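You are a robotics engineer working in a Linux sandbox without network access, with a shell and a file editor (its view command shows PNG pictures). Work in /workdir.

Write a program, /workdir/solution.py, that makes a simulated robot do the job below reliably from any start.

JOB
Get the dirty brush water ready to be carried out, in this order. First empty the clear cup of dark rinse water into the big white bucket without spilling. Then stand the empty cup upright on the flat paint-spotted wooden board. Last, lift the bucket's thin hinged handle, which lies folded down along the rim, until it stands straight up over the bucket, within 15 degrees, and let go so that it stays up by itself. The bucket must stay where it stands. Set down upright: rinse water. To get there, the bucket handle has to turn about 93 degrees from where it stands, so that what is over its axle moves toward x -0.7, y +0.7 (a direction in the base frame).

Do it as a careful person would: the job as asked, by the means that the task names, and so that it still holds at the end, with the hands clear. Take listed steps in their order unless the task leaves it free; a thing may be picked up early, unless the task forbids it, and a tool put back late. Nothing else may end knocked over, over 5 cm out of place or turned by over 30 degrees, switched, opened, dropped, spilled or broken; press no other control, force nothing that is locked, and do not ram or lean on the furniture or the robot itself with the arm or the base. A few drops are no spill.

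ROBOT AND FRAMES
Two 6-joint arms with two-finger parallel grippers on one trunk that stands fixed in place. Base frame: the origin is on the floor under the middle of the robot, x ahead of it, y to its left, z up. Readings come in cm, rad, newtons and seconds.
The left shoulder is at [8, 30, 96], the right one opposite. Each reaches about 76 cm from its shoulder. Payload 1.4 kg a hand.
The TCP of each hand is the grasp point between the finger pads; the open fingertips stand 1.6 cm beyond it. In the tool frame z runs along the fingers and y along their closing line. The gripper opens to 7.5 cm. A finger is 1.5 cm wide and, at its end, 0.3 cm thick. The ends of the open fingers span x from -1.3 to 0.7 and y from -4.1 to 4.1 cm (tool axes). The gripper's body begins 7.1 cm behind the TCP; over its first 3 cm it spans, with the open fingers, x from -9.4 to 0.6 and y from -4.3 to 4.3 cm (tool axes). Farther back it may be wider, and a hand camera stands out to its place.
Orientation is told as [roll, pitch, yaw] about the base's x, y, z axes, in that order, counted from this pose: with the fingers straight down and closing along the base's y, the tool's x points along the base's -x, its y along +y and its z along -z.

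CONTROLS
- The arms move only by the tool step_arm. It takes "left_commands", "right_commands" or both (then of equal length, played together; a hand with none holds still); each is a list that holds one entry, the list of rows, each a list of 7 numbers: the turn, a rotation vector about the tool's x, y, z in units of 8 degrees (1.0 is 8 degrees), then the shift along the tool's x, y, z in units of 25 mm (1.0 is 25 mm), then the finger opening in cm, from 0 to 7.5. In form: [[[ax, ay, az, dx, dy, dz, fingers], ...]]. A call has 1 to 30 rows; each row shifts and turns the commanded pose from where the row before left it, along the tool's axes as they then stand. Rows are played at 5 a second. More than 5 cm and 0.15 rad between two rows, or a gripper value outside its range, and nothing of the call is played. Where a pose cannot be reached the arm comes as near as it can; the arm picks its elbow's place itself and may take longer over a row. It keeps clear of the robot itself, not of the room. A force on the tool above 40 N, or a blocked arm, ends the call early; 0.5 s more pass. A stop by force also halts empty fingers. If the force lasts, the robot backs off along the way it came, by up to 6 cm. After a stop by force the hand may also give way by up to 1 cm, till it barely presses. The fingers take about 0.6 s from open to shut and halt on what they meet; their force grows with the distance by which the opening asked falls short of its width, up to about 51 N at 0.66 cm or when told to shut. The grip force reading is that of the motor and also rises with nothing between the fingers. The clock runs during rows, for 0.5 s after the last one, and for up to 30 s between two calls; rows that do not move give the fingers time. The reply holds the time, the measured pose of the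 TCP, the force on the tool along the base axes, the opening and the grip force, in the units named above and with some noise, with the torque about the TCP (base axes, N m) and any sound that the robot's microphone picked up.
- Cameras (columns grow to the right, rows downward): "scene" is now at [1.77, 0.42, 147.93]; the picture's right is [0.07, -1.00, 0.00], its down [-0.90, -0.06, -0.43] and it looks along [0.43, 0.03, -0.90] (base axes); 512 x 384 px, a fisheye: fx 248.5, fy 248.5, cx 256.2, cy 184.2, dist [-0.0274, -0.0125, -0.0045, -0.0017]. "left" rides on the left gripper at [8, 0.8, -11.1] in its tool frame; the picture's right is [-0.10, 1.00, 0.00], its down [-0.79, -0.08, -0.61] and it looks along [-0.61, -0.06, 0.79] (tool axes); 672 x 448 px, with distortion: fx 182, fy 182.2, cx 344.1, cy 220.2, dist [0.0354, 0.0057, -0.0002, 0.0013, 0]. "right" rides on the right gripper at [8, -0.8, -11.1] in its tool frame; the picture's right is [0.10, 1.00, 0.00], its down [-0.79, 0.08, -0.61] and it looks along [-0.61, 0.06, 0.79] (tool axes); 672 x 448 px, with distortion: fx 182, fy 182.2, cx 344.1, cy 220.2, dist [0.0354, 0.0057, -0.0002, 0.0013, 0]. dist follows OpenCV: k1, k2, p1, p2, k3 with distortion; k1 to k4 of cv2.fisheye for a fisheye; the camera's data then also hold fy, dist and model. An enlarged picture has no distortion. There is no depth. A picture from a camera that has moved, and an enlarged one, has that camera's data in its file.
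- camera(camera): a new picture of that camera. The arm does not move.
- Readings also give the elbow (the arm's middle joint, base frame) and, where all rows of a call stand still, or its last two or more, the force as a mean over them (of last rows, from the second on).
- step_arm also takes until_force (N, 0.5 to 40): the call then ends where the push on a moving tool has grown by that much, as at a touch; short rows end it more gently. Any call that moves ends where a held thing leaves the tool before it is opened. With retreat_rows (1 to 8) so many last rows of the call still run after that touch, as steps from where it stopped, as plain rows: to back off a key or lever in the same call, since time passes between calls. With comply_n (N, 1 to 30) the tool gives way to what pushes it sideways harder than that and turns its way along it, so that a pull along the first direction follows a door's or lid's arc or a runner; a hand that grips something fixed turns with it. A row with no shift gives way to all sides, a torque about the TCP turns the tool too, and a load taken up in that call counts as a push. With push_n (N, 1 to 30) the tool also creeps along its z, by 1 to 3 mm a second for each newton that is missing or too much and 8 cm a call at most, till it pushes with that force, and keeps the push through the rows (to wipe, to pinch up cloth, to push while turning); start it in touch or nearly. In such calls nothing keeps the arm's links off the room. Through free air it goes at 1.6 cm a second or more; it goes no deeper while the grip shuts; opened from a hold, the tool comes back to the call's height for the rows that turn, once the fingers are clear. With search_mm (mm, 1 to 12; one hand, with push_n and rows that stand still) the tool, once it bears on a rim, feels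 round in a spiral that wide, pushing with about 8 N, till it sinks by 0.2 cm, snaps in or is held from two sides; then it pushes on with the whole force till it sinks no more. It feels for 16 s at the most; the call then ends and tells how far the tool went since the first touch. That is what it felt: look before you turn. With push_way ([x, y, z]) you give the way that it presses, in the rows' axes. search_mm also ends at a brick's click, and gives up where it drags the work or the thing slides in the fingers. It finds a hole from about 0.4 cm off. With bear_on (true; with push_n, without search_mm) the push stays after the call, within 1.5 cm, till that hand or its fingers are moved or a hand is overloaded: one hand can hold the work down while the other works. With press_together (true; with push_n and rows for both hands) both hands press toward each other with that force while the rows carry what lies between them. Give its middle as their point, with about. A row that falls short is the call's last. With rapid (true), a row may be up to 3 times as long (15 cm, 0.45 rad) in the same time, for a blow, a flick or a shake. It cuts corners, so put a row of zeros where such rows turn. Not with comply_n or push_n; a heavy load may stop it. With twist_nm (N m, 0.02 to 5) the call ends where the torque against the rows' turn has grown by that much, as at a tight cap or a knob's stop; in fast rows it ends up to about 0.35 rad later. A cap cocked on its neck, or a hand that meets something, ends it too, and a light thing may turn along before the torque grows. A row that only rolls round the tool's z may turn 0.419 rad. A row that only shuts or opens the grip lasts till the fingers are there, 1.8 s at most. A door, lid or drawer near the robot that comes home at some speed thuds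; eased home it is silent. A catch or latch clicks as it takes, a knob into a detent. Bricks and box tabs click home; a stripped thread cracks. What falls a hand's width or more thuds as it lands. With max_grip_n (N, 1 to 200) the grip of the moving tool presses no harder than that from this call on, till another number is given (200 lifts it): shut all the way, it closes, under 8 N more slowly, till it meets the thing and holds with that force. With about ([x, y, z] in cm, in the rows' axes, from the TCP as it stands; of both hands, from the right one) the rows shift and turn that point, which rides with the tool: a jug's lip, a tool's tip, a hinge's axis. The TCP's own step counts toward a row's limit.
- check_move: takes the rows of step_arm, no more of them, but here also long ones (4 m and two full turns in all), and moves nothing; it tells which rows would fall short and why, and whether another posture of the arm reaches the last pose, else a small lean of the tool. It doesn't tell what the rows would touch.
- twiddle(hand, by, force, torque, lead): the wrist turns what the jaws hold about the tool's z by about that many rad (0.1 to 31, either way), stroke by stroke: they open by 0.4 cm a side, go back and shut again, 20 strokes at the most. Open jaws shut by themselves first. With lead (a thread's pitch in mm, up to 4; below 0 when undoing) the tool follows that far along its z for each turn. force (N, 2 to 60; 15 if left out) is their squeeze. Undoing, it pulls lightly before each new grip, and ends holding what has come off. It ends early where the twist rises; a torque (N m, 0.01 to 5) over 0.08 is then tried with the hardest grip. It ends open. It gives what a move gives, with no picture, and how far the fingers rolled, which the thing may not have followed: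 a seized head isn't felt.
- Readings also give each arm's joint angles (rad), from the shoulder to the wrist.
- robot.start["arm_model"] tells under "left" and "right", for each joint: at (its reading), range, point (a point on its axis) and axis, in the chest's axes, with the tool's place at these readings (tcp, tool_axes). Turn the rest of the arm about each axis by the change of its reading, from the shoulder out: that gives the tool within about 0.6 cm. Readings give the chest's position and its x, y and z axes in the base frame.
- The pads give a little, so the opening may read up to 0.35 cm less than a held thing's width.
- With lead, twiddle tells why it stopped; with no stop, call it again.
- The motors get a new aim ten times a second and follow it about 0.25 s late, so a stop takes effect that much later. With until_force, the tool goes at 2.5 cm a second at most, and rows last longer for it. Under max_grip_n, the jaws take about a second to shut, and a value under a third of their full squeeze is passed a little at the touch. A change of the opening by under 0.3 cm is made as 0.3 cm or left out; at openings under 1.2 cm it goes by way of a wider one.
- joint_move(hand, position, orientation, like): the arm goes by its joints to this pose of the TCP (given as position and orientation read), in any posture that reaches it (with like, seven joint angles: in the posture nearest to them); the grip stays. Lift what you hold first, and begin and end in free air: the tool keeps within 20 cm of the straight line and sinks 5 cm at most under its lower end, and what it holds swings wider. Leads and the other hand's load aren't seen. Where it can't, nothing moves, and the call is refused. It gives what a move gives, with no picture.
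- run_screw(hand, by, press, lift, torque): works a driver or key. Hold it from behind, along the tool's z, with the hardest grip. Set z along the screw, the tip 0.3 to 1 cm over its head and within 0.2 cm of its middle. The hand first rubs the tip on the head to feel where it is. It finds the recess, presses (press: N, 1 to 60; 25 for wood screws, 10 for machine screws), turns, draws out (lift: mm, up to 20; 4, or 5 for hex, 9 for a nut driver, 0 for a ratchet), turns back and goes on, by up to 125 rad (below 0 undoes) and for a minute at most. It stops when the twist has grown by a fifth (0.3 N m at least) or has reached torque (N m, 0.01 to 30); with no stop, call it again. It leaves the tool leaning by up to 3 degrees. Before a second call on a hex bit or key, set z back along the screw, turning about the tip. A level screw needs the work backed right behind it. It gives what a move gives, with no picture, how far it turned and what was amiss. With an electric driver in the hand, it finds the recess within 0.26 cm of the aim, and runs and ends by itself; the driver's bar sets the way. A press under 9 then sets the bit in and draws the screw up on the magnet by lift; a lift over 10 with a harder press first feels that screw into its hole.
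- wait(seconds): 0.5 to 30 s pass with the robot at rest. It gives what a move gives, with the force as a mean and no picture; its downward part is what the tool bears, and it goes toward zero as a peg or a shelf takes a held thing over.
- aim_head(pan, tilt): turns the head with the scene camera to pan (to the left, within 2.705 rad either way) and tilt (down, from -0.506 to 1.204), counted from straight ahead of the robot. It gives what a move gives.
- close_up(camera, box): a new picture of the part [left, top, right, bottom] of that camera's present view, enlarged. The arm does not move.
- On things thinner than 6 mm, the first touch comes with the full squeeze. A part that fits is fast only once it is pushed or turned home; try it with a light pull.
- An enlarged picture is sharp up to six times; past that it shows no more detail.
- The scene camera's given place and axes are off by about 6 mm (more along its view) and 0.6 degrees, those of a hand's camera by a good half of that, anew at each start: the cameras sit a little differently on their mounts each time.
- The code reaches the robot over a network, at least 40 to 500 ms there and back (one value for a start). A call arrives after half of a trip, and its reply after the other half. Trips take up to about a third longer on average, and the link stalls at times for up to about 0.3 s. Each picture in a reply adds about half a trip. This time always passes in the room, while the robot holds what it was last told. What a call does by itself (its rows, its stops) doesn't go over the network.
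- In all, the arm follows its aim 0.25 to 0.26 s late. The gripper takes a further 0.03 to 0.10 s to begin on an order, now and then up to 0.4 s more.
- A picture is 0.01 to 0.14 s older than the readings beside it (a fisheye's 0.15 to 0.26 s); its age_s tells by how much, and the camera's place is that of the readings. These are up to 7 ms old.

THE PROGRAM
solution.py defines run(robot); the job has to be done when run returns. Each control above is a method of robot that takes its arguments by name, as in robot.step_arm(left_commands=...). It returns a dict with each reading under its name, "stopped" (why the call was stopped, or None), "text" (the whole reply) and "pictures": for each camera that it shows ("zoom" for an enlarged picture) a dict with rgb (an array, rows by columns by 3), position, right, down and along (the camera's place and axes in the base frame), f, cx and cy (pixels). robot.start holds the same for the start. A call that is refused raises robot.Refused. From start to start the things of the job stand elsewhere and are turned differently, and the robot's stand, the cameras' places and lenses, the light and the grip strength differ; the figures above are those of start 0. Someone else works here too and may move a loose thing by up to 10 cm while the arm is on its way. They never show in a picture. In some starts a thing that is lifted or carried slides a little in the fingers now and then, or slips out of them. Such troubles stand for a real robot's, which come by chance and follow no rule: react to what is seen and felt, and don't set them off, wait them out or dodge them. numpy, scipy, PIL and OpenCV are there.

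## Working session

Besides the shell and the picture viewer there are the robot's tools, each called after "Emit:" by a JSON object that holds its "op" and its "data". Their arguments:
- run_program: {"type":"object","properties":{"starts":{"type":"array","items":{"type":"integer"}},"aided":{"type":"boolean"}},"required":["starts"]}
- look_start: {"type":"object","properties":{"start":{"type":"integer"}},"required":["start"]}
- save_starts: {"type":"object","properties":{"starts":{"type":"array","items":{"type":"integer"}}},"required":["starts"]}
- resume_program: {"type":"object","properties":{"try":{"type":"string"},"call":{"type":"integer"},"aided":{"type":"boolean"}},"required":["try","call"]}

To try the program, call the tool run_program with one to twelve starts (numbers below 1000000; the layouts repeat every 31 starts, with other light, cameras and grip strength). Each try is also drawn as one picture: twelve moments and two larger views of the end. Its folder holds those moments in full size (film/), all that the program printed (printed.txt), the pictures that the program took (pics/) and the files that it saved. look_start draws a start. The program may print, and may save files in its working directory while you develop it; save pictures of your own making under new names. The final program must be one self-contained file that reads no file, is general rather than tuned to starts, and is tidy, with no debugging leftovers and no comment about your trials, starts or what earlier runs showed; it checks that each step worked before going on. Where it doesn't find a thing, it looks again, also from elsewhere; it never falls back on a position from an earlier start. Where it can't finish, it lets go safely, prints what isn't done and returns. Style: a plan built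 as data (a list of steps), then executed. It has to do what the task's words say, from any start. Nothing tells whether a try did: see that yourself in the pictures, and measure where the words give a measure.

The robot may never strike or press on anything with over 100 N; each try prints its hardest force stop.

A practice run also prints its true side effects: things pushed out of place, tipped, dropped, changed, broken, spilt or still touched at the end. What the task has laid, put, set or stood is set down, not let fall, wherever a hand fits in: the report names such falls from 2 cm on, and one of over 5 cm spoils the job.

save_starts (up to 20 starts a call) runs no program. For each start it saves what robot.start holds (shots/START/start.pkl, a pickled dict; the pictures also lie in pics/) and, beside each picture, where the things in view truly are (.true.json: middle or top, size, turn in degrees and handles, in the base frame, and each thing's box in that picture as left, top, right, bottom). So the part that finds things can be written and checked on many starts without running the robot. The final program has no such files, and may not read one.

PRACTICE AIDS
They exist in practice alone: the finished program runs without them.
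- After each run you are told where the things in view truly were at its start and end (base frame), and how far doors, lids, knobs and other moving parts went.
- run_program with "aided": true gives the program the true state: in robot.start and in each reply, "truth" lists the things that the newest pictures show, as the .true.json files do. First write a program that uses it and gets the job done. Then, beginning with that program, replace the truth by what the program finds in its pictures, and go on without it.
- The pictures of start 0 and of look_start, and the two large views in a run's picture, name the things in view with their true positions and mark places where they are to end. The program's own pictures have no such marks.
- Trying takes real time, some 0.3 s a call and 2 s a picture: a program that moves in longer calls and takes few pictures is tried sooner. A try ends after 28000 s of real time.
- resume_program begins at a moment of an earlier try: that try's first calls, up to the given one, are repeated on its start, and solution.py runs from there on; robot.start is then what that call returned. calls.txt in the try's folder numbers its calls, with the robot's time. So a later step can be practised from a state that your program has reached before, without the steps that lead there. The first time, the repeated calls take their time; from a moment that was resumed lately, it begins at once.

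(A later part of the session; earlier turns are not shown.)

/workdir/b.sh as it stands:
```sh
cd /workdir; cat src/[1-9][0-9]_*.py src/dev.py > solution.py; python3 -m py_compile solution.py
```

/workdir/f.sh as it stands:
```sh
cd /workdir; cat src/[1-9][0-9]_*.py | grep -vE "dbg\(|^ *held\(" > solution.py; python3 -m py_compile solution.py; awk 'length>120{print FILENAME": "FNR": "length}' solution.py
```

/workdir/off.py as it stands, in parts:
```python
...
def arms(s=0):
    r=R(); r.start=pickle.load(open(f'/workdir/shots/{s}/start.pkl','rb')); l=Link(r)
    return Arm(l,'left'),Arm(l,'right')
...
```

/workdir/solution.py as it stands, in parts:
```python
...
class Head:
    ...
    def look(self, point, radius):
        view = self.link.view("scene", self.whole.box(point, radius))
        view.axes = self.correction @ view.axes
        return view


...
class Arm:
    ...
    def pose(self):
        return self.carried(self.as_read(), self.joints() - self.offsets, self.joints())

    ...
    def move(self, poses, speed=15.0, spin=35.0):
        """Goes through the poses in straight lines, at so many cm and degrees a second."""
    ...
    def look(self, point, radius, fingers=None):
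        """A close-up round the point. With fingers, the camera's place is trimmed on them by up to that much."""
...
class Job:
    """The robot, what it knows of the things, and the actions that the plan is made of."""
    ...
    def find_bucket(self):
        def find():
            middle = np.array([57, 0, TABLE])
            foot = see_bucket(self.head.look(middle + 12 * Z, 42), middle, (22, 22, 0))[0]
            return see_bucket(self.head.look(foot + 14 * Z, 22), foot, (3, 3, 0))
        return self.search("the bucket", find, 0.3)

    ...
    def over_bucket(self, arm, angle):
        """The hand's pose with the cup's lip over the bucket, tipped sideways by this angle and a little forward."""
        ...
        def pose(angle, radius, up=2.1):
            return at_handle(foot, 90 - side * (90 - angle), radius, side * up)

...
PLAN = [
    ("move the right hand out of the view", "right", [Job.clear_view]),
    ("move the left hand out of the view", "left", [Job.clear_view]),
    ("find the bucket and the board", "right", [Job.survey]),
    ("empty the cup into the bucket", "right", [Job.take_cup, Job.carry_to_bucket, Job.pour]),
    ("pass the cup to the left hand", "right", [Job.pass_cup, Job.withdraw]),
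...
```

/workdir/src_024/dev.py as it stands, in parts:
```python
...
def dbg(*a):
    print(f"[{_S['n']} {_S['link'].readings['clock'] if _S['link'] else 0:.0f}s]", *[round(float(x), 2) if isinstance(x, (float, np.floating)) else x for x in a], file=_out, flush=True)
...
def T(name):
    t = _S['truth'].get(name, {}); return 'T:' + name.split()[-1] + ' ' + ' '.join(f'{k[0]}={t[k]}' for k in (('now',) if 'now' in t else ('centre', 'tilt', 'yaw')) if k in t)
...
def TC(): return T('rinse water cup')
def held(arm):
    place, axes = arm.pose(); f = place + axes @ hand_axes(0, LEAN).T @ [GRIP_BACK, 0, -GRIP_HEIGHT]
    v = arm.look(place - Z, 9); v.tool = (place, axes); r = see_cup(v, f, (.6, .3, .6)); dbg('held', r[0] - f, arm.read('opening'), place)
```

Emit:
{"op": "run_program", "data": {"starts": [127,128,129,130,131,133,134,135,137,138,139,140]}}

```text
start 127: the program ran to its end; ended at 152 s after 143 calls; force stops 0; side effects: none; picture: runs/032_start127/film.png
truly, at the start (base frame, cm): rinse water cup middle [44.7, -33.8, 81.0], turned -15.0 degrees; bucket middle [55.0, -3.0, 89.2], turned 45.0 degrees; drying board middle [51.0, 23.0, 76.3], turned 0.0 degrees; bucket handle middle [64.4, -12.4, 99.8], turned to 93.0 degrees (shut 93.0, open -93.0); palette lid middle [57.9, -40.3, 76.9], turned -90.0 degrees; overhead camera middle [59.6, -39.0, 102.7], turned to -35.0 degrees (shut -35.0, open 35.0); used paper towel middle [47.5, -56.0, 76.4], its own corners [[56.8, -52.1, 76.9], [40.2, -49.5, 76.0], [38.3, -60.1, 76.4], [54.8, -62.6, 76.3]], 100% lying open; single doorway tile middle [68.0, 32.5, 78.9], turned -90.0 degrees; grey floor tile middle [68.0, 24.0, 76.4], turned -85.0 degrees; fine paint brush middle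 [63.8, -56.0, 76.3], turned 86.0 degrees; primed floor tile middle [76.5, 32.0, 76.4], turned -89.0 degrees; bare floor tile middle [76.5, 24.0, 76.3], turned -93.0 degrees
truly, at the end (base frame, cm): rinse water cup middle [51.6, 22.5, 81.6], turned 5.0 degrees; bucket middle [55.0, -3.0, 89.2], turned 45.0 degrees; drying board middle [51.0, 23.0, 76.3], turned 0.0 degrees; bucket handle middle [55.1, -3.1, 113.8], turned to 0.5 degrees (shut 93.0, open -93.0); overhead camera middle [59.6, -39.0, 102.7], turned to -35.0 degrees (shut -35.0, open 35.0); used paper towel middle [47.5, -56.0, 76.4], its own corners [[56.8, -52.1, 76.9], [40.2, -49.5, 76.0], [38.3, -60.1, 76.4], [54.8, -62.6, 76.3]], 100% lying open; palette lid middle [57.9, -40.3, 76.9], turned -90.0 degrees
truly, parts that move: bucket handle turns from 93 (shut) to -93 (open) degrees: 93 at the start, -2.7 to 93 on the way, 0.5 at the end; overhead camera turns from -35 (shut) to 35 (open) degrees: -35 at the start, -35 to -35 on the way, -35 at the end; overhead camera record key slides from 0 (shut) to 2 (open) mm: -0 at the start, -0 to -0 on the way, -0 at the end

start 128: the program ran to its end; ended at 206 s after 136 calls; force stops 0; side effects: none; picture: runs/032_start128/film.png
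truly, at the start (base frame, cm): rinse water cup middle [47.8, -28.9, 81.0], turned -152.0 degrees; bucket middle [60.0, -3.0, 89.2], turned 45.0 degrees; drying board middle [56.0, 23.0, 76.3], turned 0.0 degrees; bucket handle middle [69.4, -12.4, 99.8], turned to 93.0 degrees (shut 93.0, open -93.0); palette lid middle [62.9, -40.3, 76.9], turned -90.0 degrees; overhead camera middle [64.6, -39.0, 102.7], turned to -35.0 degrees (shut -35.0, open 35.0); used paper towel middle [52.5, -56.0, 76.4], its own corners [[61.8, -52.1, 76.9], [45.2, -49.5, 76.0], [43.3, -60.1, 76.4], [59.8, -62.6, 76.3]], 100% lying open; single doorway tile middle [73.0, 32.5, 78.9], turned -90.0 degrees; grey floor tile middle [73.0, 24.0, 76.4], turned -85.0 degrees; corner doorway tile middle [71.5, -44.2, 78.9], turned 160.0 degrees; fine paint brush middle [68.8, -56.0, 76.3], turned 86.0 degrees; primed floor tile middle [81.5, 32.0, 76.4], turned -89.0 degrees; bare floor tile middle [81.5, 24.0, 76.3], turned -93.0 degrees
truly, at the end (base frame, cm): rinse water cup middle [56.4, 22.9, 81.6], turned -149.0 degrees; bucket middle [60.0, -3.0, 89.2], turned 45.0 degrees; drying board middle [56.0, 23.0, 76.3], turned 0.0 degrees; bucket handle middle [60.0, -3.0, 113.8], turned to 0.2 degrees (shut 93.0, open -93.0); used paper towel middle [52.5, -56.0, 76.4], its own corners [[61.8, -52.1, 76.9], [45.2, -49.5, 76.0], [43.3, -60.1, 76.4], [59.8, -62.6, 76.3]], 100% lying open; overhead camera middle [64.6, -39.0, 102.7], turned to -35.0 degrees (shut -35.0, open 35.0); palette lid middle [62.9, -40.3, 76.9], turned -90.0 degrees
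truly, parts that move: bucket handle turns from 93 (shut) to -93 (open) degrees: 93 at the start, 0.2 to 93 on the way, 0.2 at the end; overhead camera turns from -35 (shut) to 35 (open) degrees: -35 at the start, -35 to -35 on the way, -35 at the end; overhead camera record key slides from 0 (shut) to 2 (open) mm: -0 at the start, -0 to -0 on the way, -0 at the end

start 129: the program ran to its end; ended at 218 s after 135 calls; force stops 0; side effects: none; picture: runs/032_start129/film.png
truly, at the start (base frame, cm): rinse water cup middle [61.2, -30.0, 81.0], turned -26.0 degrees; bucket middle [55.0, -3.0, 89.2], turned 45.0 degrees; drying board middle [51.0, 23.0, 76.3], turned 0.0 degrees; bucket handle middle [64.4, -12.4, 99.8], turned to 93.0 degrees (shut 93.0, open -93.0); palette lid middle [57.9, -40.3, 76.9], turned -90.0 degrees; overhead camera middle [59.6, -39.0, 102.7], turned to -35.0 degrees (shut -35.0, open 35.0); used paper towel middle [47.5, -56.0, 76.4], its own corners [[56.8, -52.1, 76.9], [40.2, -49.5, 76.0], [38.3, -60.1, 76.4], [54.8, -62.6, 76.3]], 100% lying open; single doorway tile middle [68.0, 32.5, 78.9], turned -90.0 degrees; grey floor tile middle [68.0, 24.0, 76.4], turned -85.0 degrees; fine paint brush middle [63.8, -56.0, 76.3], turned 86.0 degrees; primed floor tile middle [76.5, 32.0, 76.4], turned -89.0 degrees; bare floor tile middle [76.5, 24.0, 76.3], turned -93.0 degrees; red basecoat brush middle [76.5, 41.8, 76.4], turned 5.0 degrees
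truly, at the end (base frame, cm): rinse water cup middle [50.6, 23.5, 81.6], turned 1.0 degrees; bucket middle [55.0, -3.0, 89.2], turned 45.0 degrees; drying board middle [51.0, 23.0, 76.3], turned 0.0 degrees; bucket handle middle [54.9, -2.9, 113.8], turned to -0.9 degrees (shut 93.0, open -93.0); overhead camera middle [59.6, -39.0, 102.7], turned to -35.0 degrees (shut -35.0, open 35.0); used paper towel middle [47.5, -56.0, 76.4], its own corners [[56.8, -52.1, 76.9], [40.2, -49.5, 76.0], [38.3, -60.1, 76.4], [54.8, -62.6, 76.3]], 100% lying open; palette lid middle [57.9, -40.3, 76.9], turned -90.0 degrees; coiled steel cable middle [45.3, -87.0, 105.7]; fine paint brush middle [63.8, -56.0, 76.3], turned 86.0 degrees
truly, parts that move: bucket handle turns from 93 (shut) to -93 (open) degrees: 93 at the start, -0.9 to 93 on the way, -0.9 at the end; overhead camera turns from -35 (shut) to 35 (open) degrees: -35 at the start, -35 to -35 on the way, -35 at the end; overhead camera record key slides from 0 (shut) to 2 (open) mm: -0 at the start, -0 to -0 on the way, -0 at the end

start 130: the program ran to its end; ended at 149 s after 144 calls; force stops 0; side effects: rinse cup tipped; spilled 13 ml or g; rinse cup was dropped, not set down; something was spilt; picture: runs/032_start130/film.png
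truly, at the start (base frame, cm): rinse water cup middle [46.1, -34.3, 81.0], turned 63.0 degrees; bucket middle [60.0, -3.0, 89.2], turned 45.0 degrees; drying board middle [56.0, 23.0, 76.3], turned 0.0 degrees; bucket handle middle [69.4, -12.4, 99.8], turned to 93.0 degrees (shut 93.0, open -93.0); palette lid middle [62.9, -40.3, 76.9], turned -90.0 degrees; overhead camera middle [64.6, -39.0, 102.7], turned to -35.0 degrees (shut -35.0, open 35.0); used paper towel middle [52.5, -56.0, 76.4], its own corners [[61.8, -52.1, 76.9], [45.2, -49.5, 76.0], [43.3, -60.1, 76.4], [59.8, -62.6, 76.3]], 100% lying open; single doorway tile middle [73.0, 32.5, 78.9], turned -90.0 degrees; grey floor tile middle [73.0, 24.0, 76.4], turned -85.0 degrees; fine paint brush middle [68.8, -56.0, 76.3], turned 86.0 degrees; primed floor tile middle [81.5, 32.0, 76.4], turned -89.0 degrees; bare floor tile middle [81.5, 24.0, 76.3], turned -93.0 degrees
truly, at the end (base frame, cm): rinse water cup middle [35.3, -64.3, 3.1], turned 151.0 degrees; bucket middle [60.0, -2.9, 89.2], turned 45.0 degrees; drying board middle [56.0, 23.0, 76.3], turned 0.0 degrees; bucket handle middle [69.4, -12.3, 99.8], turned to 93.0 degrees (shut 93.0, open -93.0); used paper towel middle [52.5, -56.0, 76.4], its own corners [[61.8, -52.1, 76.9], [45.2, -49.5, 76.0], [43.3, -60.1, 76.4], [59.8, -62.6, 76.3]], 100% lying open; overhead camera middle [64.6, -39.0, 102.7], turned to -35.0 degrees (shut -35.0, open 35.0); palette lid middle [62.9, -40.3, 76.9], turned -90.0 degrees
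truly, parts that move: bucket handle turns from 93 (shut) to -93 (open) degrees: 93 at the start, 93 to 93 on the way, 93 at the end; overhead camera turns from -35 (shut) to 35 (open) degrees: -35 at the start, -35 to -35 on the way, -35 at the end; overhead camera record key slides from 0 (shut) to 2 (open) mm: -0 at the start, -0 to -0 on the way, -0 at the end
empty the cup into the bucket: the right hand lost its hold
empty the cup into the bucket: the cup is not to be seen
empty the cup into the bucket: the cup is not to be seen
empty the cup into the bucket: the cup is not to be seen
Not done: empty the cup into the bucket; pass the cup to the left hand; stand the cup on the board; raise the bucket's handle

start 131: the program ran to its end; ended at 199 s after 166 calls; force stops 0; side effects: none; picture: runs/032_start131/film.png
truly, at the start (base frame, cm): rinse water cup middle [47.7, -32.8, 81.0], turned 22.0 degrees; bucket middle [60.0, -3.0, 89.2], turned 45.0 degrees; drying board middle [56.0, 23.0, 76.3], turned 0.0 degrees; bucket handle middle [69.4, -12.4, 99.8], turned to 93.0 degrees (shut 93.0, open -93.0); used paper towel middle [52.5, -56.0, 76.4], its own corners [[61.8, -52.1, 76.9], [45.2, -49.5, 76.0], [43.3, -60.1, 76.4], [59.8, -62.6, 76.3]], 100% lying open; single doorway tile middle [73.0, 32.5, 78.9], turned -90.0 degrees; grey floor tile middle [73.0, 24.0, 76.4], turned -85.0 degrees; palette lid middle [62.9, -40.3, 76.9], turned -90.0 degrees; coiled steel cable middle [50.3, -87.0, 105.7]; fine paint brush middle [68.8, -56.0, 76.3], turned 86.0 degrees; overhead camera middle [64.6, -39.0, 102.7], turned to -35.0 degrees (shut -35.0, open 35.0); primed floor tile middle [81.5, 32.0, 76.4], turned -89.0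 degrees; bare floor tile middle [81.5, 24.0, 76.3], turned -93.0 degrees; corner doorway tile middle [71.5, -44.2, 78.9], turned 160.0 degrees
truly, at the end (base frame, cm): rinse water cup middle [56.7, 23.0, 81.6], turned 40.0 degrees; bucket middle [60.0, -3.0, 89.2], turned 45.0 degrees; drying board middle [56.0, 23.0, 76.3], turned 0.0 degrees; bucket handle middle [59.7, -2.7, 113.8], turned to -1.7 degrees (shut 93.0, open -93.0); used paper towel middle [52.5, -56.0, 76.4], its own corners [[61.8, -52.1, 76.9], [45.2, -49.5, 76.0], [43.3, -60.1, 76.4], [59.8, -62.6, 76.3]], 100% lying open; overhead camera middle [64.6, -39.0, 102.7], turned to -35.0 degrees (shut -35.0, open 35.0)
truly, parts that move: bucket handle turns from 93 (shut) to -93 (open) degrees: 93 at the start, -3.6 to 93 on the way, -1.7 at the end; overhead camera turns from -35 (shut) to 35 (open) degrees: -35 at the start, -35 to -35 on the way, -35 at the end; overhead camera record key slides from 0 (shut) to 2 (open) mm: -0 at the start, -0 to -0 on the way, -0 at the end
stand the cup on the board: the cup has moved

start 133: the program ran to its end; ended at 184 s after 136 calls; force stops 0; side effects: none; picture: runs/032_start133/film.png
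truly, at the start (base frame, cm): rinse water cup middle [45.0, -38.0, 81.0], turned 58.0 degrees; bucket middle [55.0, -3.0, 89.2], turned 45.0 degrees; drying board middle [51.0, 23.0, 76.3], turned 0.0 degrees; used paper towel middle [47.5, -56.0, 76.4], its own corners [[56.8, -52.1, 76.9], [40.2, -49.5, 76.0], [38.3, -60.1, 76.4], [54.8, -62.6, 76.3]], 100% lying open; single doorway tile middle [68.0, 32.5, 78.9], turned -90.0 degrees; grey floor tile middle [68.0, 24.0, 76.4], turned -85.0 degrees; palette lid middle [57.9, -40.3, 76.9], turned -90.0 degrees; fine paint brush middle [63.8, -56.0, 76.3], turned 86.0 degrees; overhead camera middle [59.6, -39.0, 102.7], turned to -35.0 degrees (shut -35.0, open 35.0); coiled steel cable middle [45.3, -87.0, 105.7]; primed floor tile middle [76.5, 32.0, 76.4], turned -89.0 degrees; bare floor tile middle [76.5, 24.0, 76.3], turned -93.0 degrees; corner doorway tile middle [66.5, -44.2, 78.9], turned 160.0 degrees; castle grey paint bottle cap middle [69.5, -64.5, 87.5], turned -150.0 degrees; castle grey paint bottle middle [69.5, -64.5, 81.2], turned -150.0 degrees; red basecoat brush middle [76.5, 41.8, 76.4], turned 5.0 degrees
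truly, at the end (base frame, cm): rinse water cup middle [50.9, 23.2, 81.6], turned 79.0 degrees; bucket middle [55.0, -3.0, 89.2], turned 45.0 degrees; drying board middle [51.0, 23.0, 76.3], turned 0.0 degrees; bucket handle middle [55.2, -3.2, 113.8], turned to 1.2 degrees (shut 93.0, open -93.0); overhead camera middle [59.6, -39.0, 102.7], turned to -35.0 degrees (shut -35.0, open 35.0); used paper towel middle [47.5, -56.0, 76.4], its own corners [[56.8, -52.1, 76.9], [40.2, -49.5, 76.0], [38.3, -60.1, 76.4], [54.8, -62.6, 76.3]], 100% lying open; palette lid middle [57.9, -40.3, 76.9], turned -90.0 degrees; coiled steel cable middle [45.3, -87.0, 105.7]; fine paint brush middle [63.8, -56.0, 76.3], turned 86.0 degrees
truly, parts that move: overhead camera turns from -35 (shut) to 35 (open) degrees: -35 at the start, -35 to -35 on the way, -35 at the end; bucket handle turns from 93 (shut) to -93 (open) degrees: 93 at the start, 1.2 to 93 on the way, 1.2 at the end; overhead camera record key slides from 0 (shut) to 2 (open) mm: -0 at the start, -0 to -0 on the way, -0 at the end

start 134: the program ran to its end; ended at 176 s after 136 calls; force stops 0; side effects: none; picture: runs/032_start134/film.png
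truly, at the start (base frame, cm): rinse water cup middle [50.6, -34.5, 81.0], turned -129.0 degrees; bucket middle [60.0, -3.0, 89.2], turned 45.0 degrees; drying board middle [56.0, 23.0, 76.3], turned 0.0 degrees; bucket handle middle [69.4, -12.4, 99.8], turned to 93.0 degrees (shut 93.0, open -93.0); used paper towel middle [52.5, -56.0, 76.4], its own corners [[61.8, -52.1, 76.9], [45.2, -49.5, 76.0], [43.3, -60.1, 76.4], [59.8, -62.6, 76.3]], 100% lying open; single doorway tile middle [73.0, 32.5, 78.9], turned -90.0 degrees; grey floor tile middle [73.0, 24.0, 76.4], turned -85.0 degrees; palette lid middle [62.9, -40.3, 76.9], turned -90.0 degrees; fine paint brush middle [68.8, -56.0, 76.3], turned 86.0 degrees; overhead camera middle [64.6, -39.0, 102.7], turned to -35.0 degrees (shut -35.0, open 35.0); coiled steel cable middle [50.3, -87.0, 105.7]; primed floor tile middle [81.5, 32.0, 76.4], turned -89.0 degrees; corner doorway tile middle [71.5, -44.2, 78.9], turned 160.0 degrees; bare floor tile middle [81.5, 24.0, 76.3], turned -93.0 degrees; castle grey paint bottle cap middle [74.5, -64.5, 87.5], turned -150.0 degrees
truly, at the end (base frame, cm): rinse water cup middle [56.5, 23.1, 81.6], turned -122.0 degrees; bucket middle [60.0, -3.0, 89.2], turned 45.0 degrees; drying board middle [56.0, 23.0, 76.3], turned 0.0 degrees; bucket handle middle [60.0, -3.0, 113.8], turned to 0.1 degrees (shut 93.0, open -93.0); used paper towel middle [52.5, -56.0, 76.4], its own corners [[61.8, -52.1, 76.9], [45.2, -49.5, 76.0], [43.3, -60.1, 76.4], [59.8, -62.6, 76.3]], 100% lying open; overhead camera middle [64.6, -39.0, 102.7], turned to -35.0 degrees (shut -35.0, open 35.0); palette lid middle [62.9, -40.3, 76.9], turned -90.0 degrees
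truly, parts that move: bucket handle turns from 93 (shut) to -93 (open) degrees: 93 at the start, 0.1 to 93 on the way, 0.1 at the end; overhead camera turns from -35 (shut) to 35 (open) degrees: -35 at the start, -35 to -35 on the way, -35 at the end; overhead camera record key slides from 0 (shut) to 2 (open) mm: -0 at the start, -0 to -0 on the way, -0 at the end

start 135: the program ran to its end; ended at 197 s after 161 calls; force stops 0; side effects: none; picture: runs/032_start135/film.png
truly, at the start (base frame, cm): rinse water cup middle [46.4, -35.0, 81.0], turned 87.0 degrees; bucket middle [55.0, -3.0, 89.2], turned 45.0 degrees; drying board middle [50.5, 24.0, 76.3], turned -176.0 degrees; bucket handle middle [64.4, -12.4, 99.8], turned to 93.0 degrees (shut 93.0, open -93.0); palette lid middle [57.9, -40.3, 76.9], turned -90.0 degrees; overhead camera middle [59.6, -39.0, 102.7], turned to -35.0 degrees (shut -35.0, open 35.0); used paper towel middle [47.5, -56.0, 76.4], its own corners [[56.8, -52.1, 76.9], [40.2, -49.5, 76.0], [38.3, -60.1, 76.4], [54.8, -62.6, 76.3]], 100% lying open; single doorway tile middle [68.0, 32.5, 78.9], turned -90.0 degrees; grey floor tile middle [68.0, 24.0, 76.4], turned -85.0 degrees; fine paint brush middle [63.8, -56.0, 76.3], turned 86.0 degrees; primed floor tile middle [76.5, 32.0, 76.4], turned -89.0 degrees; bare floor tile middle [76.5, 24.0, 76.3], turned -93.0 degrees; red basecoat brush middle [76.5, 41.8, 76.4], turned 5.0 degrees
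truly, at the end (base frame, cm): rinse water cup middle [51.1, 23.7, 81.6], turned 151.0 degrees; bucket middle [55.0, -3.0, 89.2], turned 45.0 degrees; drying board middle [50.5, 24.0, 76.3], turned -176.0 degrees; bucket handle middle [54.9, -2.9, 113.8], turned to -0.9 degrees (shut 93.0, open -93.0); overhead camera middle [59.6, -39.0, 102.7], turned to -35.0 degrees (shut -35.0, open 35.0); used paper towel middle [47.5, -56.0, 76.4], its own corners [[56.8, -52.1, 76.9], [40.2, -49.5, 76.0], [38.3, -60.1, 76.4], [54.8, -62.6, 76.3]], 100% lying open; palette lid middle [57.9, -40.3, 76.9], turned -90.0 degrees; coiled steel cable middle [45.3, -87.0, 105.7]; fine paint brush middle [63.8, -56.0, 76.3], turned 86.0 degrees
truly, parts that move: bucket handle turns from 93 (shut) to -93 (open) degrees: 93 at the start, -0.9 to 93 on the way, -0.9 at the end; overhead camera turns from -35 (shut) to 35 (open) degrees: -35 at the start, -35 to -35 on the way, -35 at the end; overhead camera record key slides from 0 (shut) to 2 (open) mm: -0 at the start, -0 to -0 on the way, -0 at the end
stand the cup on the board: the cup has moved

start 137: the program ran to its end; ended at 193 s after 134 calls; force stops 0; side effects: none; picture: runs/032_start137/film.png
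truly, at the start (base frame, cm): rinse water cup middle [64.7, -34.3, 81.0], turned 91.0 degrees; bucket middle [60.0, -8.0, 89.2], turned 45.0 degrees; drying board middle [56.0, 18.0, 76.3], turned 0.0 degrees; bucket handle middle [69.4, -17.4, 99.8], turned to 93.0 degrees (shut 93.0, open -93.0); palette lid middle [62.9, -45.3, 76.9], turned -90.0 degrees; overhead camera middle [64.6, -44.0, 102.7], turned to -35.0 degrees (shut -35.0, open 35.0); single doorway tile middle [73.0, 27.5, 78.9], turned -90.0 degrees; used paper towel middle [52.5, -61.0, 76.4], its own corners [[61.8, -57.1, 76.9], [45.2, -54.5, 76.0], [43.3, -65.1, 76.4], [59.8, -67.6, 76.3]], 100% lying open; grey floor tile middle [73.0, 19.0, 76.4], turned -85.0 degrees; corner doorway tile middle [71.5, -49.2, 78.9], turned 160.0 degrees; primed floor tile middle [81.5, 27.0, 76.4], turned -89.0 degrees; fine paint brush middle [68.8, -61.0, 76.3], turned 86.0 degrees; bare floor tile middle [81.5, 19.0, 76.3], turned -93.0 degrees
truly, at the end (base frame, cm): rinse water cup middle [55.8, 18.3, 81.6], turned 106.0 degrees; bucket middle [60.0, -8.0, 89.2], turned 45.0 degrees; drying board middle [56.0, 18.0, 76.3], turned 0.0 degrees; bucket handle middle [60.2, -8.2, 113.8], turned to 1.0 degrees (shut 93.0, open -93.0); overhead camera middle [64.6, -44.0, 102.7], turned to -35.0 degrees (shut -35.0, open 35.0); used paper towel middle [52.5, -61.0, 76.4], its own corners [[61.8, -57.1, 76.9], [45.2, -54.5, 76.0], [43.3, -65.1, 76.4], [59.8, -67.6, 76.3]], 100% lying open; palette lid middle [62.9, -45.3, 76.9], turned -90.0 degrees
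truly, parts that move: bucket handle turns from 93 (shut) to -93 (open) degrees: 93 at the start, 1 to 93 on the way, 1 at the end; overhead camera turns from -35 (shut) to 35 (open) degrees: -35 at the start, -35 to -35 on the way, -35 at the end; overhead camera record key slides from 0 (shut) to 2 (open) mm: -0 at the start, -0 to -0 on the way, -0 at the end

start 138: the program ran to its end; ended at 201 s after 138 calls; force stops 0; side effects: none; picture: runs/032_start138/film.png
truly, at the start (base frame, cm): rinse water cup middle [52.3, -37.3, 81.0], turned -59.0 degrees; bucket middle [60.0, -8.0, 89.2], turned 45.0 degrees; drying board middle [56.0, 18.0, 76.3], turned 0.0 degrees; used paper towel middle [52.5, -61.0, 76.4], its own corners [[61.8, -57.1, 76.9], [45.2, -54.5, 76.0], [43.3, -65.1, 76.4], [59.8, -67.6, 76.3]], 100% lying open; single doorway tile middle [73.0, 27.5, 78.9], turned -90.0 degrees; grey floor tile middle [73.0, 19.0, 76.4], turned -85.0 degrees; palette lid middle [62.9, -45.3, 76.9], turned -90.0 degrees; overhead camera middle [64.6, -44.0, 102.7], turned to -35.0 degrees (shut -35.0, open 35.0); fine paint brush middle [68.8, -61.0, 76.3], turned 86.0 degrees; primed floor tile middle [81.5, 27.0, 76.4], turned -89.0 degrees; corner doorway tile middle [71.5, -49.2, 78.9], turned 160.0 degrees; coiled steel cable middle [50.3, -92.0, 105.7]; bare floor tile middle [81.5, 19.0, 76.3], turned -93.0 degrees
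truly, at the end (base frame, cm): rinse water cup middle [56.7, 17.4, 81.6], turned -35.0 degrees; bucket middle [60.0, -8.0, 89.2], turned 45.0 degrees; drying board middle [56.0, 18.0, 76.3], turned 0.0 degrees; bucket handle middle [60.2, -8.2, 113.8], turned to 1.0 degrees (shut 93.0, open -93.0); overhead camera middle [64.6, -44.0, 102.7], turned to -35.0 degrees (shut -35.0, open 35.0); used paper towel middle [52.5, -61.0, 76.4], its own corners [[61.8, -57.1, 76.9], [45.2, -54.5, 76.0], [43.3, -65.1, 76.4], [59.8, -67.6, 76.3]], 100% lying open; palette lid middle [62.9, -45.3, 76.9], turned -90.0 degrees
truly, parts that move: overhead camera turns from -35 (shut) to 35 (open) degrees: -35 at the start, -35 to -35 on the way, -35 at the end; bucket handle turns from 93 (shut) to -93 (open) degrees: 93 at the start, 1 to 93 on the way, 1 at the end; overhead camera record key slides from 0 (shut) to 2 (open) mm: -0 at the start, -0 to -0 on the way, -0 at the end

start 139: the program ran to its end; ended at 171 s after 163 calls; force stops 0; side effects: none; picture: runs/032_start139/film.png
truly, at the start (base frame, cm): rinse water cup middle [51.2, -25.5, 81.0], turned -121.0 degrees; bucket middle [55.0, 2.0, 89.2], turned 45.0 degrees; drying board middle [51.0, 28.0, 76.3], turned 0.0 degrees; bucket handle middle [64.4, -7.4, 99.8], turned to 93.0 degrees (shut 93.0, open -93.0); palette lid middle [57.9, -35.3, 76.9], turned -90.0 degrees; overhead camera middle [59.6, -34.0, 102.7], turned to -35.0 degrees (shut -35.0, open 35.0); used paper towel middle [47.5, -51.0, 76.4], its own corners [[56.8, -47.1, 76.9], [40.2, -44.5, 76.0], [38.3, -55.1, 76.4], [54.8, -57.6, 76.3]], 100% lying open; corner doorway tile middle [66.5, -39.2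, 78.9], turned 160.0 degrees; grey floor tile middle [68.0, 29.0, 76.4], turned -85.0 degrees; single doorway tile middle [68.0, 37.5, 78.9], turned -90.0 degrees; fine paint brush middle [63.8, -51.0, 76.3], turned 86.0 degrees; bare floor tile middle [76.5, 29.0, 76.3], turned -93.0 degrees; primed floor tile middle [76.5, 37.0, 76.4], turned -89.0 degrees; castle grey paint bottle cap middle [69.5, -59.5, 87.5], turned -150.0 degrees; castle grey paint bottle middle [69.5, -59.5, 81.2], turned -150.0 degrees
truly, at the end (base frame, cm): rinse water cup middle [51.5, 27.1, 81.6], turned -108.0 degrees; bucket middle [55.0, 2.0, 89.2], turned 45.0 degrees; drying board middle [51.1, 28.0, 76.3], turned 0.0 degrees; bucket handle middle [55.2, 1.8, 113.8], turned to 1.3 degrees (shut 93.0, open -93.0); used paper towel middle [47.5, -51.0, 76.4], its own corners [[56.8, -47.1, 76.9], [40.2, -44.5, 76.0], [38.3, -55.1, 76.4], [54.8, -57.6, 76.3]], 100% lying open; overhead camera middle [59.6, -34.0, 102.7], turned to -35.0 degrees (shut -35.0, open 35.0); coiled steel cable middle [45.3, -82.0, 105.7]; palette lid middle [57.9, -35.3, 76.9], turned -90.0 degrees; fine paint brush middle [63.8, -51.0, 76.3], turned 86.0 degrees
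truly, parts that move: bucket handle turns from 93 (shut) to -93 (open) degrees: 93 at the start, 1.3 to 93 on the way, 1.3 at the end; overhead camera turns from -35 (shut) to 35 (open) degrees: -35 at the start, -35 to -35 on the way, -35 at the end; overhead camera record key slides from 0 (shut) to 2 (open) mm: -0 at the start, -0 to -0 on the way, -0 at the end
stand the cup on the board: the cup has moved

start 140: the program ran to its end; ended at 197 s after 157 calls; force stops 0; side effects: none; picture: runs/032_start140/film.png
truly, at the start (base frame, cm): rinse water cup middle [46.2, -31.9, 81.0], turned 1.0 degrees; bucket middle [55.0, 2.0, 89.2], turned 45.0 degrees; drying board middle [51.0, 28.0, 76.3], turned 0.0 degrees; bucket handle middle [64.4, -7.4, 99.8], turned to 93.0 degrees (shut 93.0, open -93.0); used paper towel middle [47.5, -51.0, 76.4], its own corners [[56.8, -47.1, 76.9], [40.2, -44.5, 76.0], [38.3, -55.1, 76.4], [54.8, -57.6, 76.3]], 100% lying open; grey floor tile middle [68.0, 29.0, 76.4], turned -85.0 degrees; single doorway tile middle [68.0, 37.5, 78.9], turned -90.0 degrees; palette lid middle [57.9, -35.3, 76.9], turned -90.0 degrees; fine paint brush middle [63.8, -51.0, 76.3], turned 86.0 degrees; coiled steel cable middle [45.3, -82.0, 105.7]; overhead camera middle [59.6, -34.0, 102.7], turned to -35.0 degrees (shut -35.0, open 35.0); castle grey paint bottle cap middle [69.5, -59.5, 87.5], turned -150.0 degrees; castle grey paint bottle middle [69.5, -59.5, 81.2], turned -150.0 degrees; bare floor tile middle [76.5, 29.0, 76.3], turned -93.0 degrees; corner doorway tile middle [66.5, -39.2, 78.9], turned 160.0 degrees; primed floor tile middle [76.5, 37.0, 76.4], turned -89.0 degrees
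truly, at the end (base frame, cm): rinse water cup middle [50.9, 28.5, 81.6], turned 17.0 degrees; bucket middle [55.0, 2.0, 89.2], turned 45.0 degrees; drying board middle [51.0, 28.0, 76.3], turned 0.0 degrees; bucket handle middle [55.0, 2.0, 113.8], turned to 0.1 degrees (shut 93.0, open -93.0); used paper towel middle [47.5, -51.0, 76.4], its own corners [[56.8, -47.1, 76.9], [40.2, -44.5, 76.0], [38.3, -55.1, 76.4], [54.8, -57.6, 76.3]], 100% lying open; overhead camera middle [59.6, -34.0, 102.7], turned to -35.0 degrees (shut -35.0, open 35.0); coiled steel cable middle [45.3, -82.0, 105.7]; palette lid middle [57.9, -35.3, 76.9], turned -90.0 degrees; fine paint brush middle [63.8, -51.0, 76.3], turned 86.0 degrees
truly, parts that move: bucket handle turns from 93 (shut) to -93 (open) degrees: 93 at the start, 0.1 to 93 on the way, 0.1 at the end; overhead camera turns from -35 (shut) to 35 (open) degrees: -35 at the start, -35 to -35 on the way, -35 at the end; overhead camera record key slides from 0 (shut) to 2 (open) mm: -0 at the start, -0 to -0 on the way, -0 at the end
stand the cup on the board: the cup has moved
```

```bash
cd /workdir && cmp solution.py final_030.py; sed -n 28,52p runs/032_start130/calls.txt | paste - - - -; ls runs/032_start130/film
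```

```text
28 33.0 s step_arm	29 34.1 s step_arm	30 34.4 s close_up	31 35.0 s close_up
32 37.4 s step_arm	33 38.5 s step_arm	34 40.9 s step_arm	35 42.7 s step_arm
36 43.1 s close_up	37 43.8 s close_up	38 50.1 s step_arm	39 50.5 s close_up
40 51.1 s close_up	41 58.2 s step_arm	42 59.9 s step_arm	43 62.5 s step_arm
44 63.6 s step_arm	45 70.2 s step_arm	46 70.6 s close_up	47 71.3 s close_up
48 71.9 s close_up	49 72.5 s close_up	50 73.2 s close_up	51 73.8 s close_up
52 75.6 s aim_head			
00_0s.png
01_16s.png
02_28s.png
03_50s.png
04_70s.png
05_83s.png
06_90s.png
07_103s.png
08_111s.png
09_125s.png
10_137s.png
11_149s.png
```

View /workdir/runs/032_start130/film.png

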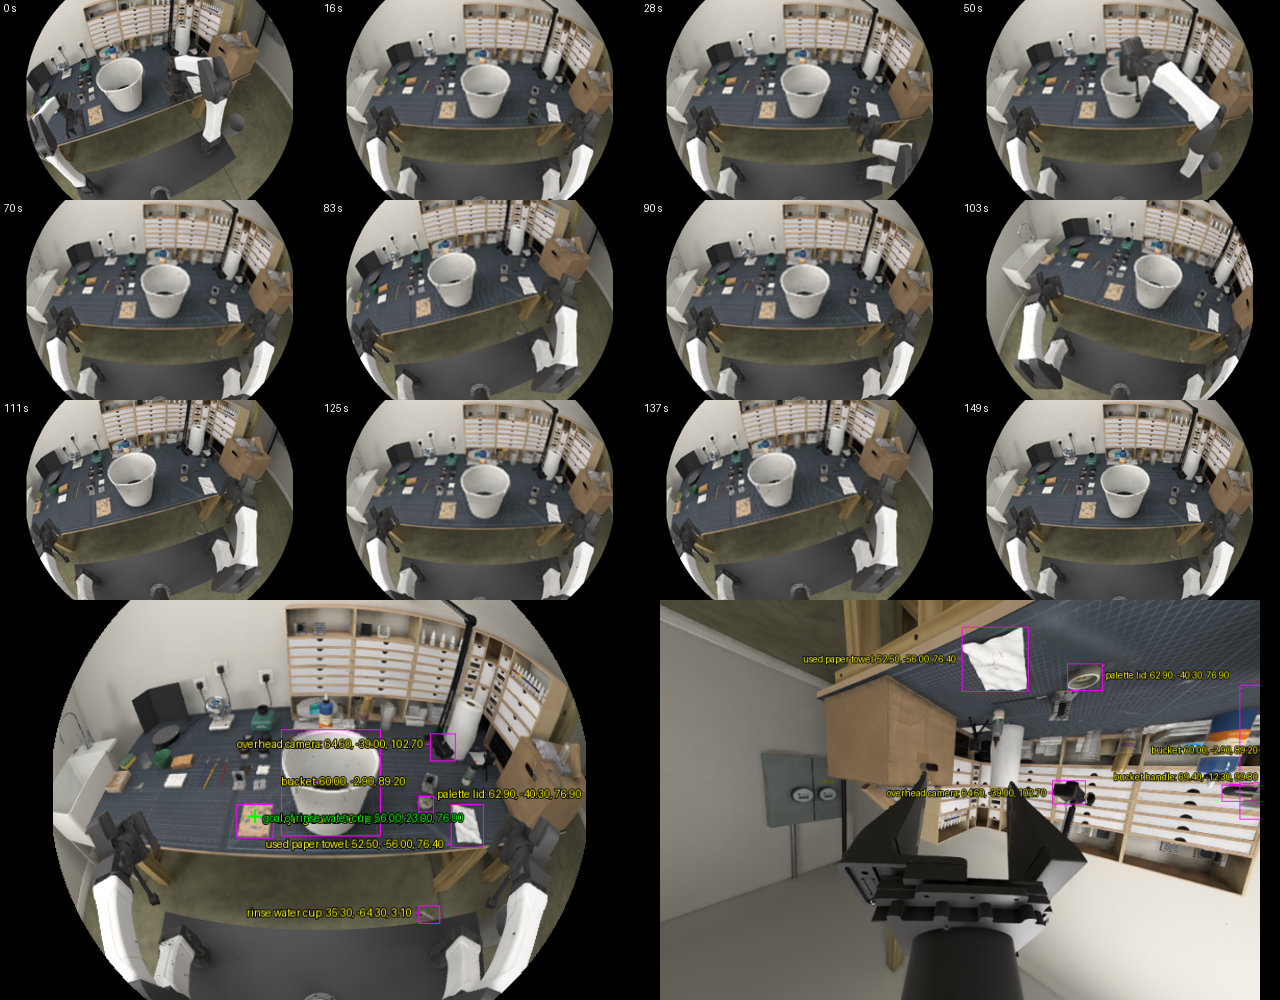

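```bash
cd /workdir && sh b.sh && cat >> solution.py <<'EOF'

def _pour(self, arm):
    self.bucket = self.find_bucket()
    for a0 in (0, 30, 50, 70, 90):
        arm.move([self.over_bucket(arm, angle) for angle in range(a0 + 10 * (a0 > 0), max(a0, 10) + 21, 10)], 8, 18)
        held(arm); self.link("camera", camera="scene"); dbg('POUR', max(a0, 10) + 20, TC(), T('bucket'), arm.pose()[0], self.over_bucket(arm, max(a0, 10) + 20)[0])
    self.link("wait", seconds=2)
    arm.move([self.over_bucket(arm, angle) for angle in range(96, -1, -24)], 12, 40); held(arm)
PLAN[3][2][2] = _pour
del PLAN[4:]
ATTEMPTS = 1
EOF
```

```text
(no output)
```

Emit:
{"op": "run_program", "data": {"starts": [130], "aided": true}}

```text
start 130: the program ran to its end; ended at 75 s after 58 calls; force stops 0; side effects: rinse cup is still touched; picture: runs/033_start130/film.png
truly, at the start (base frame, cm): rinse water cup middle [46.1, -34.3, 81.0], turned 63.0 degrees; bucket middle [60.0, -3.0, 89.2], turned 45.0 degrees; drying board middle [56.0, 23.0, 76.3], turned 0.0 degrees; bucket handle middle [69.4, -12.4, 99.8], turned to 93.0 degrees (shut 93.0, open -93.0); palette lid middle [62.9, -40.3, 76.9], turned -90.0 degrees; overhead camera middle [64.6, -39.0, 102.7], turned to -35.0 degrees (shut -35.0, open 35.0); used paper towel middle [52.5, -56.0, 76.4], its own corners [[61.8, -52.1, 76.9], [45.2, -49.5, 76.0], [43.3, -60.1, 76.4], [59.8, -62.6, 76.3]], 100% lying open; single doorway tile middle [73.0, 32.5, 78.9], turned -90.0 degrees; grey floor tile middle [73.0, 24.0, 76.4], turned -85.0 degrees; fine paint brush middle [68.8, -56.0, 76.3], turned 86.0 degrees; primed floor tile middle [81.5, 32.0, 76.4], turned -89.0 degrees; bare floor tile middle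 [81.5, 24.0, 76.3], turned -93.0 degrees
truly, at the end (base frame, cm): rinse water cup middle [52.1, -5.9, 114.0], turned 73.0 degrees; bucket middle [60.0, -3.0, 89.2], turned 45.0 degrees; drying board middle [56.0, 23.0, 76.3], turned 0.0 degrees; bucket handle middle [69.4, -12.4, 99.8], turned to 93.0 degrees (shut 93.0, open -93.0); overhead camera record key middle [66.3, -36.1, 103.5], slid to -0.0 (shut 0.0, open 0.2); overhead camera middle [64.6, -39.0, 102.7], turned to -35.0 degrees (shut -35.0, open 35.0)
truly, parts that move: bucket handle turns from 93 (shut) to -93 (open) degrees: 93 at the start, 93 to 93 on the way, 93 at the end; overhead camera turns from -35 (shut) to 35 (open) degrees: -35 at the start, -35 to -35 on the way, -35 at the end; overhead camera record key slides from 0 (shut) to 2 (open) mm: -0 at the start, -0 to -0 on the way, -0 at the end
```

```bash
cd /workdir && sh f.sh; d=$(ls -d runs/*_start130 | tail -1); echo $d; sed -n '/== take_cup/,$p' $d/dbg.txt | sed 's/ q \[[^]]*\] */ /; s/  */ /g; s/\[ /[/g' | grep -v "mount\|see_bucket" | cut -c1-170 | head -70
```

```text
runs/033_start130
[9 10s] == take_cup right
[10 10s] see_cup [46.23 -34.38 76. ] 0.53 T:cup c=[46.1, -34.3, 81.0] t=0 y=63.0
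[11 10s] see_cup [46.23 -34.39 76. ] 0.54 T:cup c=[46.1, -34.3, 81.0] t=0 y=63.0
[12 10s] see_cup [59.39 5.08 76. ] 0.19 T:cup c=[46.1, -34.3, 81.0] t=0 y=63.0
[13 10s] see_cup [59.45 5.11 76. ] 0.17 T:cup c=[46.1, -34.3, 81.0] t=0 y=63.0
[14 10s] see_cup [76.37 33.88 76. ] 0.14 T:cup c=[46.1, -34.3, 81.0] t=0 y=63.0
[15 10s] see_cup [77.63 33.49 76. ] 0.11 T:cup c=[46.1, -34.3, 81.0] t=0 y=63.0
[16 20s] r 9 p [33.34, -33.01, 95.34] F [0.3, 0.6, 3.0] g 7.5 0.0 
[17 20s] offsets right [0.09 -0.15 -0.15 -3.02 -0.23 -3.35]
[21 20s] see_cup [46.21 -34.39 76. ] 0.51 T:cup c=[46.1, -34.3, 81.0] t=0 y=63.0
[21 20s] see_cup [47.47 -34.32 76.11] 0.49 T:cup c=[46.1, -34.3, 81.0] t=0 y=63.0
[21 20s] agree [-1.24 -0.08 -0.11] [-0.16 -1.41 0.14 -1.76 -0.44 -3.49]
[23 20s] see_cup [46.21 -34.39 76. ] 0.52 T:cup c=[46.1, -34.3, 81.0] t=0 y=63.0
[23 20s] see_cup [47.1 -34.38 75.91] 0.48 T:cup c=[46.1, -34.3, 81.0] t=0 y=63.0
[24 28s] r 7 p [37.66, -33.14, 86.61] F [-0.1, -1.3, 3.2] g 7.5 0.0 
[26 28s] see_cup [46.24 -34.39 76. ] 0.29 T:cup c=[46.1, -34.3, 81.0] t=0 y=63.0
[26 28s] see_cup [47.17 -34.35 76.05] 0.53 T:cup c=[46.1, -34.3, 81.0] t=0 y=63.0
[27 31s] r 5 p [40.36, -33.41, 79.97] F [-3.2, 0.0, 3.5] g 7.5 0.2 
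[28 32s] r 1 p [40.9, -33.45, 80.17] F [-1.0, -0.3, -2.9] g 7.5 0.1 
[30 32s] see_cup [46.27 -34.39 76. ] 0.35 T:cup c=[46.1, -34.3, 81.0] t=0 y=63.0
[30 32s] see_cup [47.78 -34.44 75.89] 0.33 T:cup c=[46.1, -34.3, 81.0] t=0 y=63.0
[31 35s] r 5 p [47.27, -34.13, 80.2] F [-3.0, -0.3, 2.5] g 7.5 0.0 
[32 36s] r 1 p [47.05, -34.12, 79.43] F [-0.9, 0.7, 1.6] g 7.5 0.0 
[33 38s] r 2 p [47.15, -34.13, 79.49] F [0.3, 0.3, 3.0] g 6.75 5.5 
[34 40s] r 5 p [45.67, -33.97, 81.75] F [4.0, -0.6, -5.3] g 6.75 5.5 
[34 40s] == carry_to_bucket right
[37 47s] r 26 p [51.76, -6.18, 113.07] F [-6.4, -4.6, -8.0] g 6.75 6.3 
[38 47s] see_cup [51.95 -6.33 109.82] 0.31 T:cup c=[50.8, -5.8, 114.4] t=2 y=73.0
[38 47s] held [0.78 0.2 0.18] 6.75 [51.85 -6.42 114.64]
[38 47s] == _pour right
[41 52s] r 10 p [52.08, -0.64, 111.29] F [-10.0, -5.8, -10.5] g 6.75 5.9 
[42 52s] see_cup [50.38 1.33 108.32] 0.12 T:cup c=[51.2, -0.2, 112.5] t=28 y=69.0
[42 52s] held [-0.02 0.03 -0.33] 6.75 [52.2 -0.82 112.87]
[43 52s] POUR 30 T:cup c=[51.2, -0.2, 112.5] t=28 y=69.0 T:bucket c=[60.0, -3.0, 89.2] t=0 y=45.0 [52.2 -0.82 112.87] [52.2 -0.77 112.86]
[44 56s] r 7 p [53.58, 2.4, 110.27] F [-6.9, -3.7, -4.2] g 6.75 5.8 
[45 56s] see_cup [51.55 5.62 109.09] 0.1 T:cup c=[53.1, 2.7, 111.1] t=47 y=60.0
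[45 56s] held [0.29 0.1 0.21] 6.75 [53.65 2.24 111.88]
[46 56s] POUR 50 T:cup c=[53.1, 2.7, 111.1] t=47 y=60.0 T:bucket c=[60.0, -3.0, 89.2] t=0 y=45.0 [53.65 2.24 111.88] [53.81 2.38 111.77]
[47 59s] r 6 p [55.32, 3.01, 108.82] F [13.2, 6.0, 4.7] g 6.7 7.0 
[48 59s] see_cup [53.3 6.48 108.79] 0.08 T:cup c=[54.7, 3.3, 109.5] t=67 y=45.0
[48 59s] held [0.75 -0.36 -0.21] 6.7 [55.29 2.85 110.42]
[49 59s] POUR 70 T:cup c=[54.7, 3.3, 109.5] t=67 y=45.0 T:bucket c=[60.0, -3.0, 89.2] t=0 y=45.0 [55.29 2.85 110.42] [54.58 2.45 111.5 ]
[50 62s] r 6 p [55.49, 1.86, 111.77] F [5.9, 2.2, 1.0] g 6.67 6.8 
[51 62s] see_cup [51.46 6.03 113.16] 0.07 T:cup c=[54.7, 2.1, 112.2] t=88 y=24.0
[51 62s] held [-0.91 0.18 -0.49] 6.67 [55.19 1.67 113.32]
[52 62s] POUR 90 T:cup c=[54.7, 2.1, 112.2] t=88 y=24.0 T:bucket c=[60.0, -3.0, 89.2] t=0 y=45.0 [55.19 1.67 113.32] [55.04 1.55 112.17]
[53 65s] r 6 p [56.15, 0.29, 112.52] F [4.4, 1.8, 1.5] g 6.67 6.7 
[54 65s] see_cup [52.64 3.97 116.55] 0.04 T:cup c=[55.1, 0.6, 113.0] t=107 y=5.0
[54 65s] held [-0.29 0.07 0.55] 6.67 [55.62 0.11 114.04]
[55 65s] POUR 110 T:cup c=[55.1, 0.5, 113.0] t=107 y=5.0 T:bucket c=[60.0, -3.0, 89.2] t=0 y=45.0 [55.62 0.11 114.04] [55.77 0.12 113.5 ]
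[57 74s] r 17 p [52.54, -6.32, 112.73] F [5.0, 4.3, 3.7] g 6.67 6.8 
[58 74s] see_cup [53.04 -6.42 109.76] 0.23 T:cup c=[52.1, -5.9, 114.0] t=5 y=73.0
[58 74s] held [1.16 0.12 0.44] 6.67 [52.63 -6.55 114.31]
```

```bash
cd /workdir && sh b.sh && cat >> solution.py <<'EOF'

def _run(robot):
    self = Job(robot); arm = self.arms["right"]; arm.opening = 0
    arm.offsets = np.radians([-0.16, -1.41, 0.14, -1.76, -0.44, -3.49]); self.bucket = np.array([60.1, -3.1, 76])
    def show(a):
        place, axes = arm.pose(); arm.look(place - Z, 8); self.link("camera", camera="scene"); dbg('POUR', a, TC(), place)
    show(0)
    for angles in ((0, 10, 20, 30, 40), (50,), (60,), (70,), (80,), (90, 100, 110)):
        try: arm.move([self.over_bucket(arm, angle) for angle in angles], 8, 18)
        except Failed as e: dbg('FAILED', e); show(angles[-1]); return
        show(angles[-1])
EOF
```

```text
(no output)
```

Emit:
{"op": "resume_program", "data": {"try": "032_start130", "call": 38, "aided": true}}

```text
start 130: the program ran to its end; ended at 72 s after 21 calls; force stops 0; side effects: rinse cup tipped; rinse cup is still touched; picture: runs/034_start130/film.png
truly, at the start (base frame, cm): rinse water cup middle [46.1, -34.3, 81.0], turned 63.0 degrees; bucket middle [60.0, -3.0, 89.2], turned 45.0 degrees; drying board middle [56.0, 23.0, 76.3], turned 0.0 degrees; bucket handle middle [69.4, -12.4, 99.8], turned to 93.0 degrees (shut 93.0, open -93.0); palette lid middle [62.9, -40.3, 76.9], turned -90.0 degrees; overhead camera middle [64.6, -39.0, 102.7], turned to -35.0 degrees (shut -35.0, open 35.0); used paper towel middle [52.5, -56.0, 76.4], its own corners [[61.8, -52.1, 76.9], [45.2, -49.5, 76.0], [43.3, -60.1, 76.4], [59.8, -62.6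, 76.3]], 100% lying open; single doorway tile middle [73.0, 32.5, 78.9], turned -90.0 degrees; grey floor tile middle [73.0, 24.0, 76.4], turned -85.0 degrees; fine paint brush middle [68.8, -56.0, 76.3], turned 86.0 degrees; primed floor tile middle [81.5, 32.0, 76.4], turned -89.0 degrees; bare floor tile middle [81.5, 24.0, 76.3], turned -93.0 degrees
truly, at the end (base frame, cm): rinse water cup middle [56.2, 0.2, 112.9], turned 7.0 degrees; bucket middle [60.0, -3.0, 89.2], turned 45.0 degrees; drying board middle [56.0, 23.0, 76.3], turned 0.0 degrees; overhead camera middle [64.6, -39.0, 102.7], turned to -35.0 degrees (shut -35.0, open 35.0); earth stone paint bottle cap middle [87.8, 11.4, 87.0], turned -98.0 degrees
truly, parts that move: bucket handle turns from 93 (shut) to -93 (open) degrees: 93 at the start, 93 to 93 on the way, 93 at the end; overhead camera turns from -35 (shut) to 35 (open) degrees: -35 at the start, -35 to -35 on the way, -35 at the end; overhead camera record key slides from 0 (shut) to 2 (open) mm: -0 at the start, -0 to -0 on the way, -0 at the end
```

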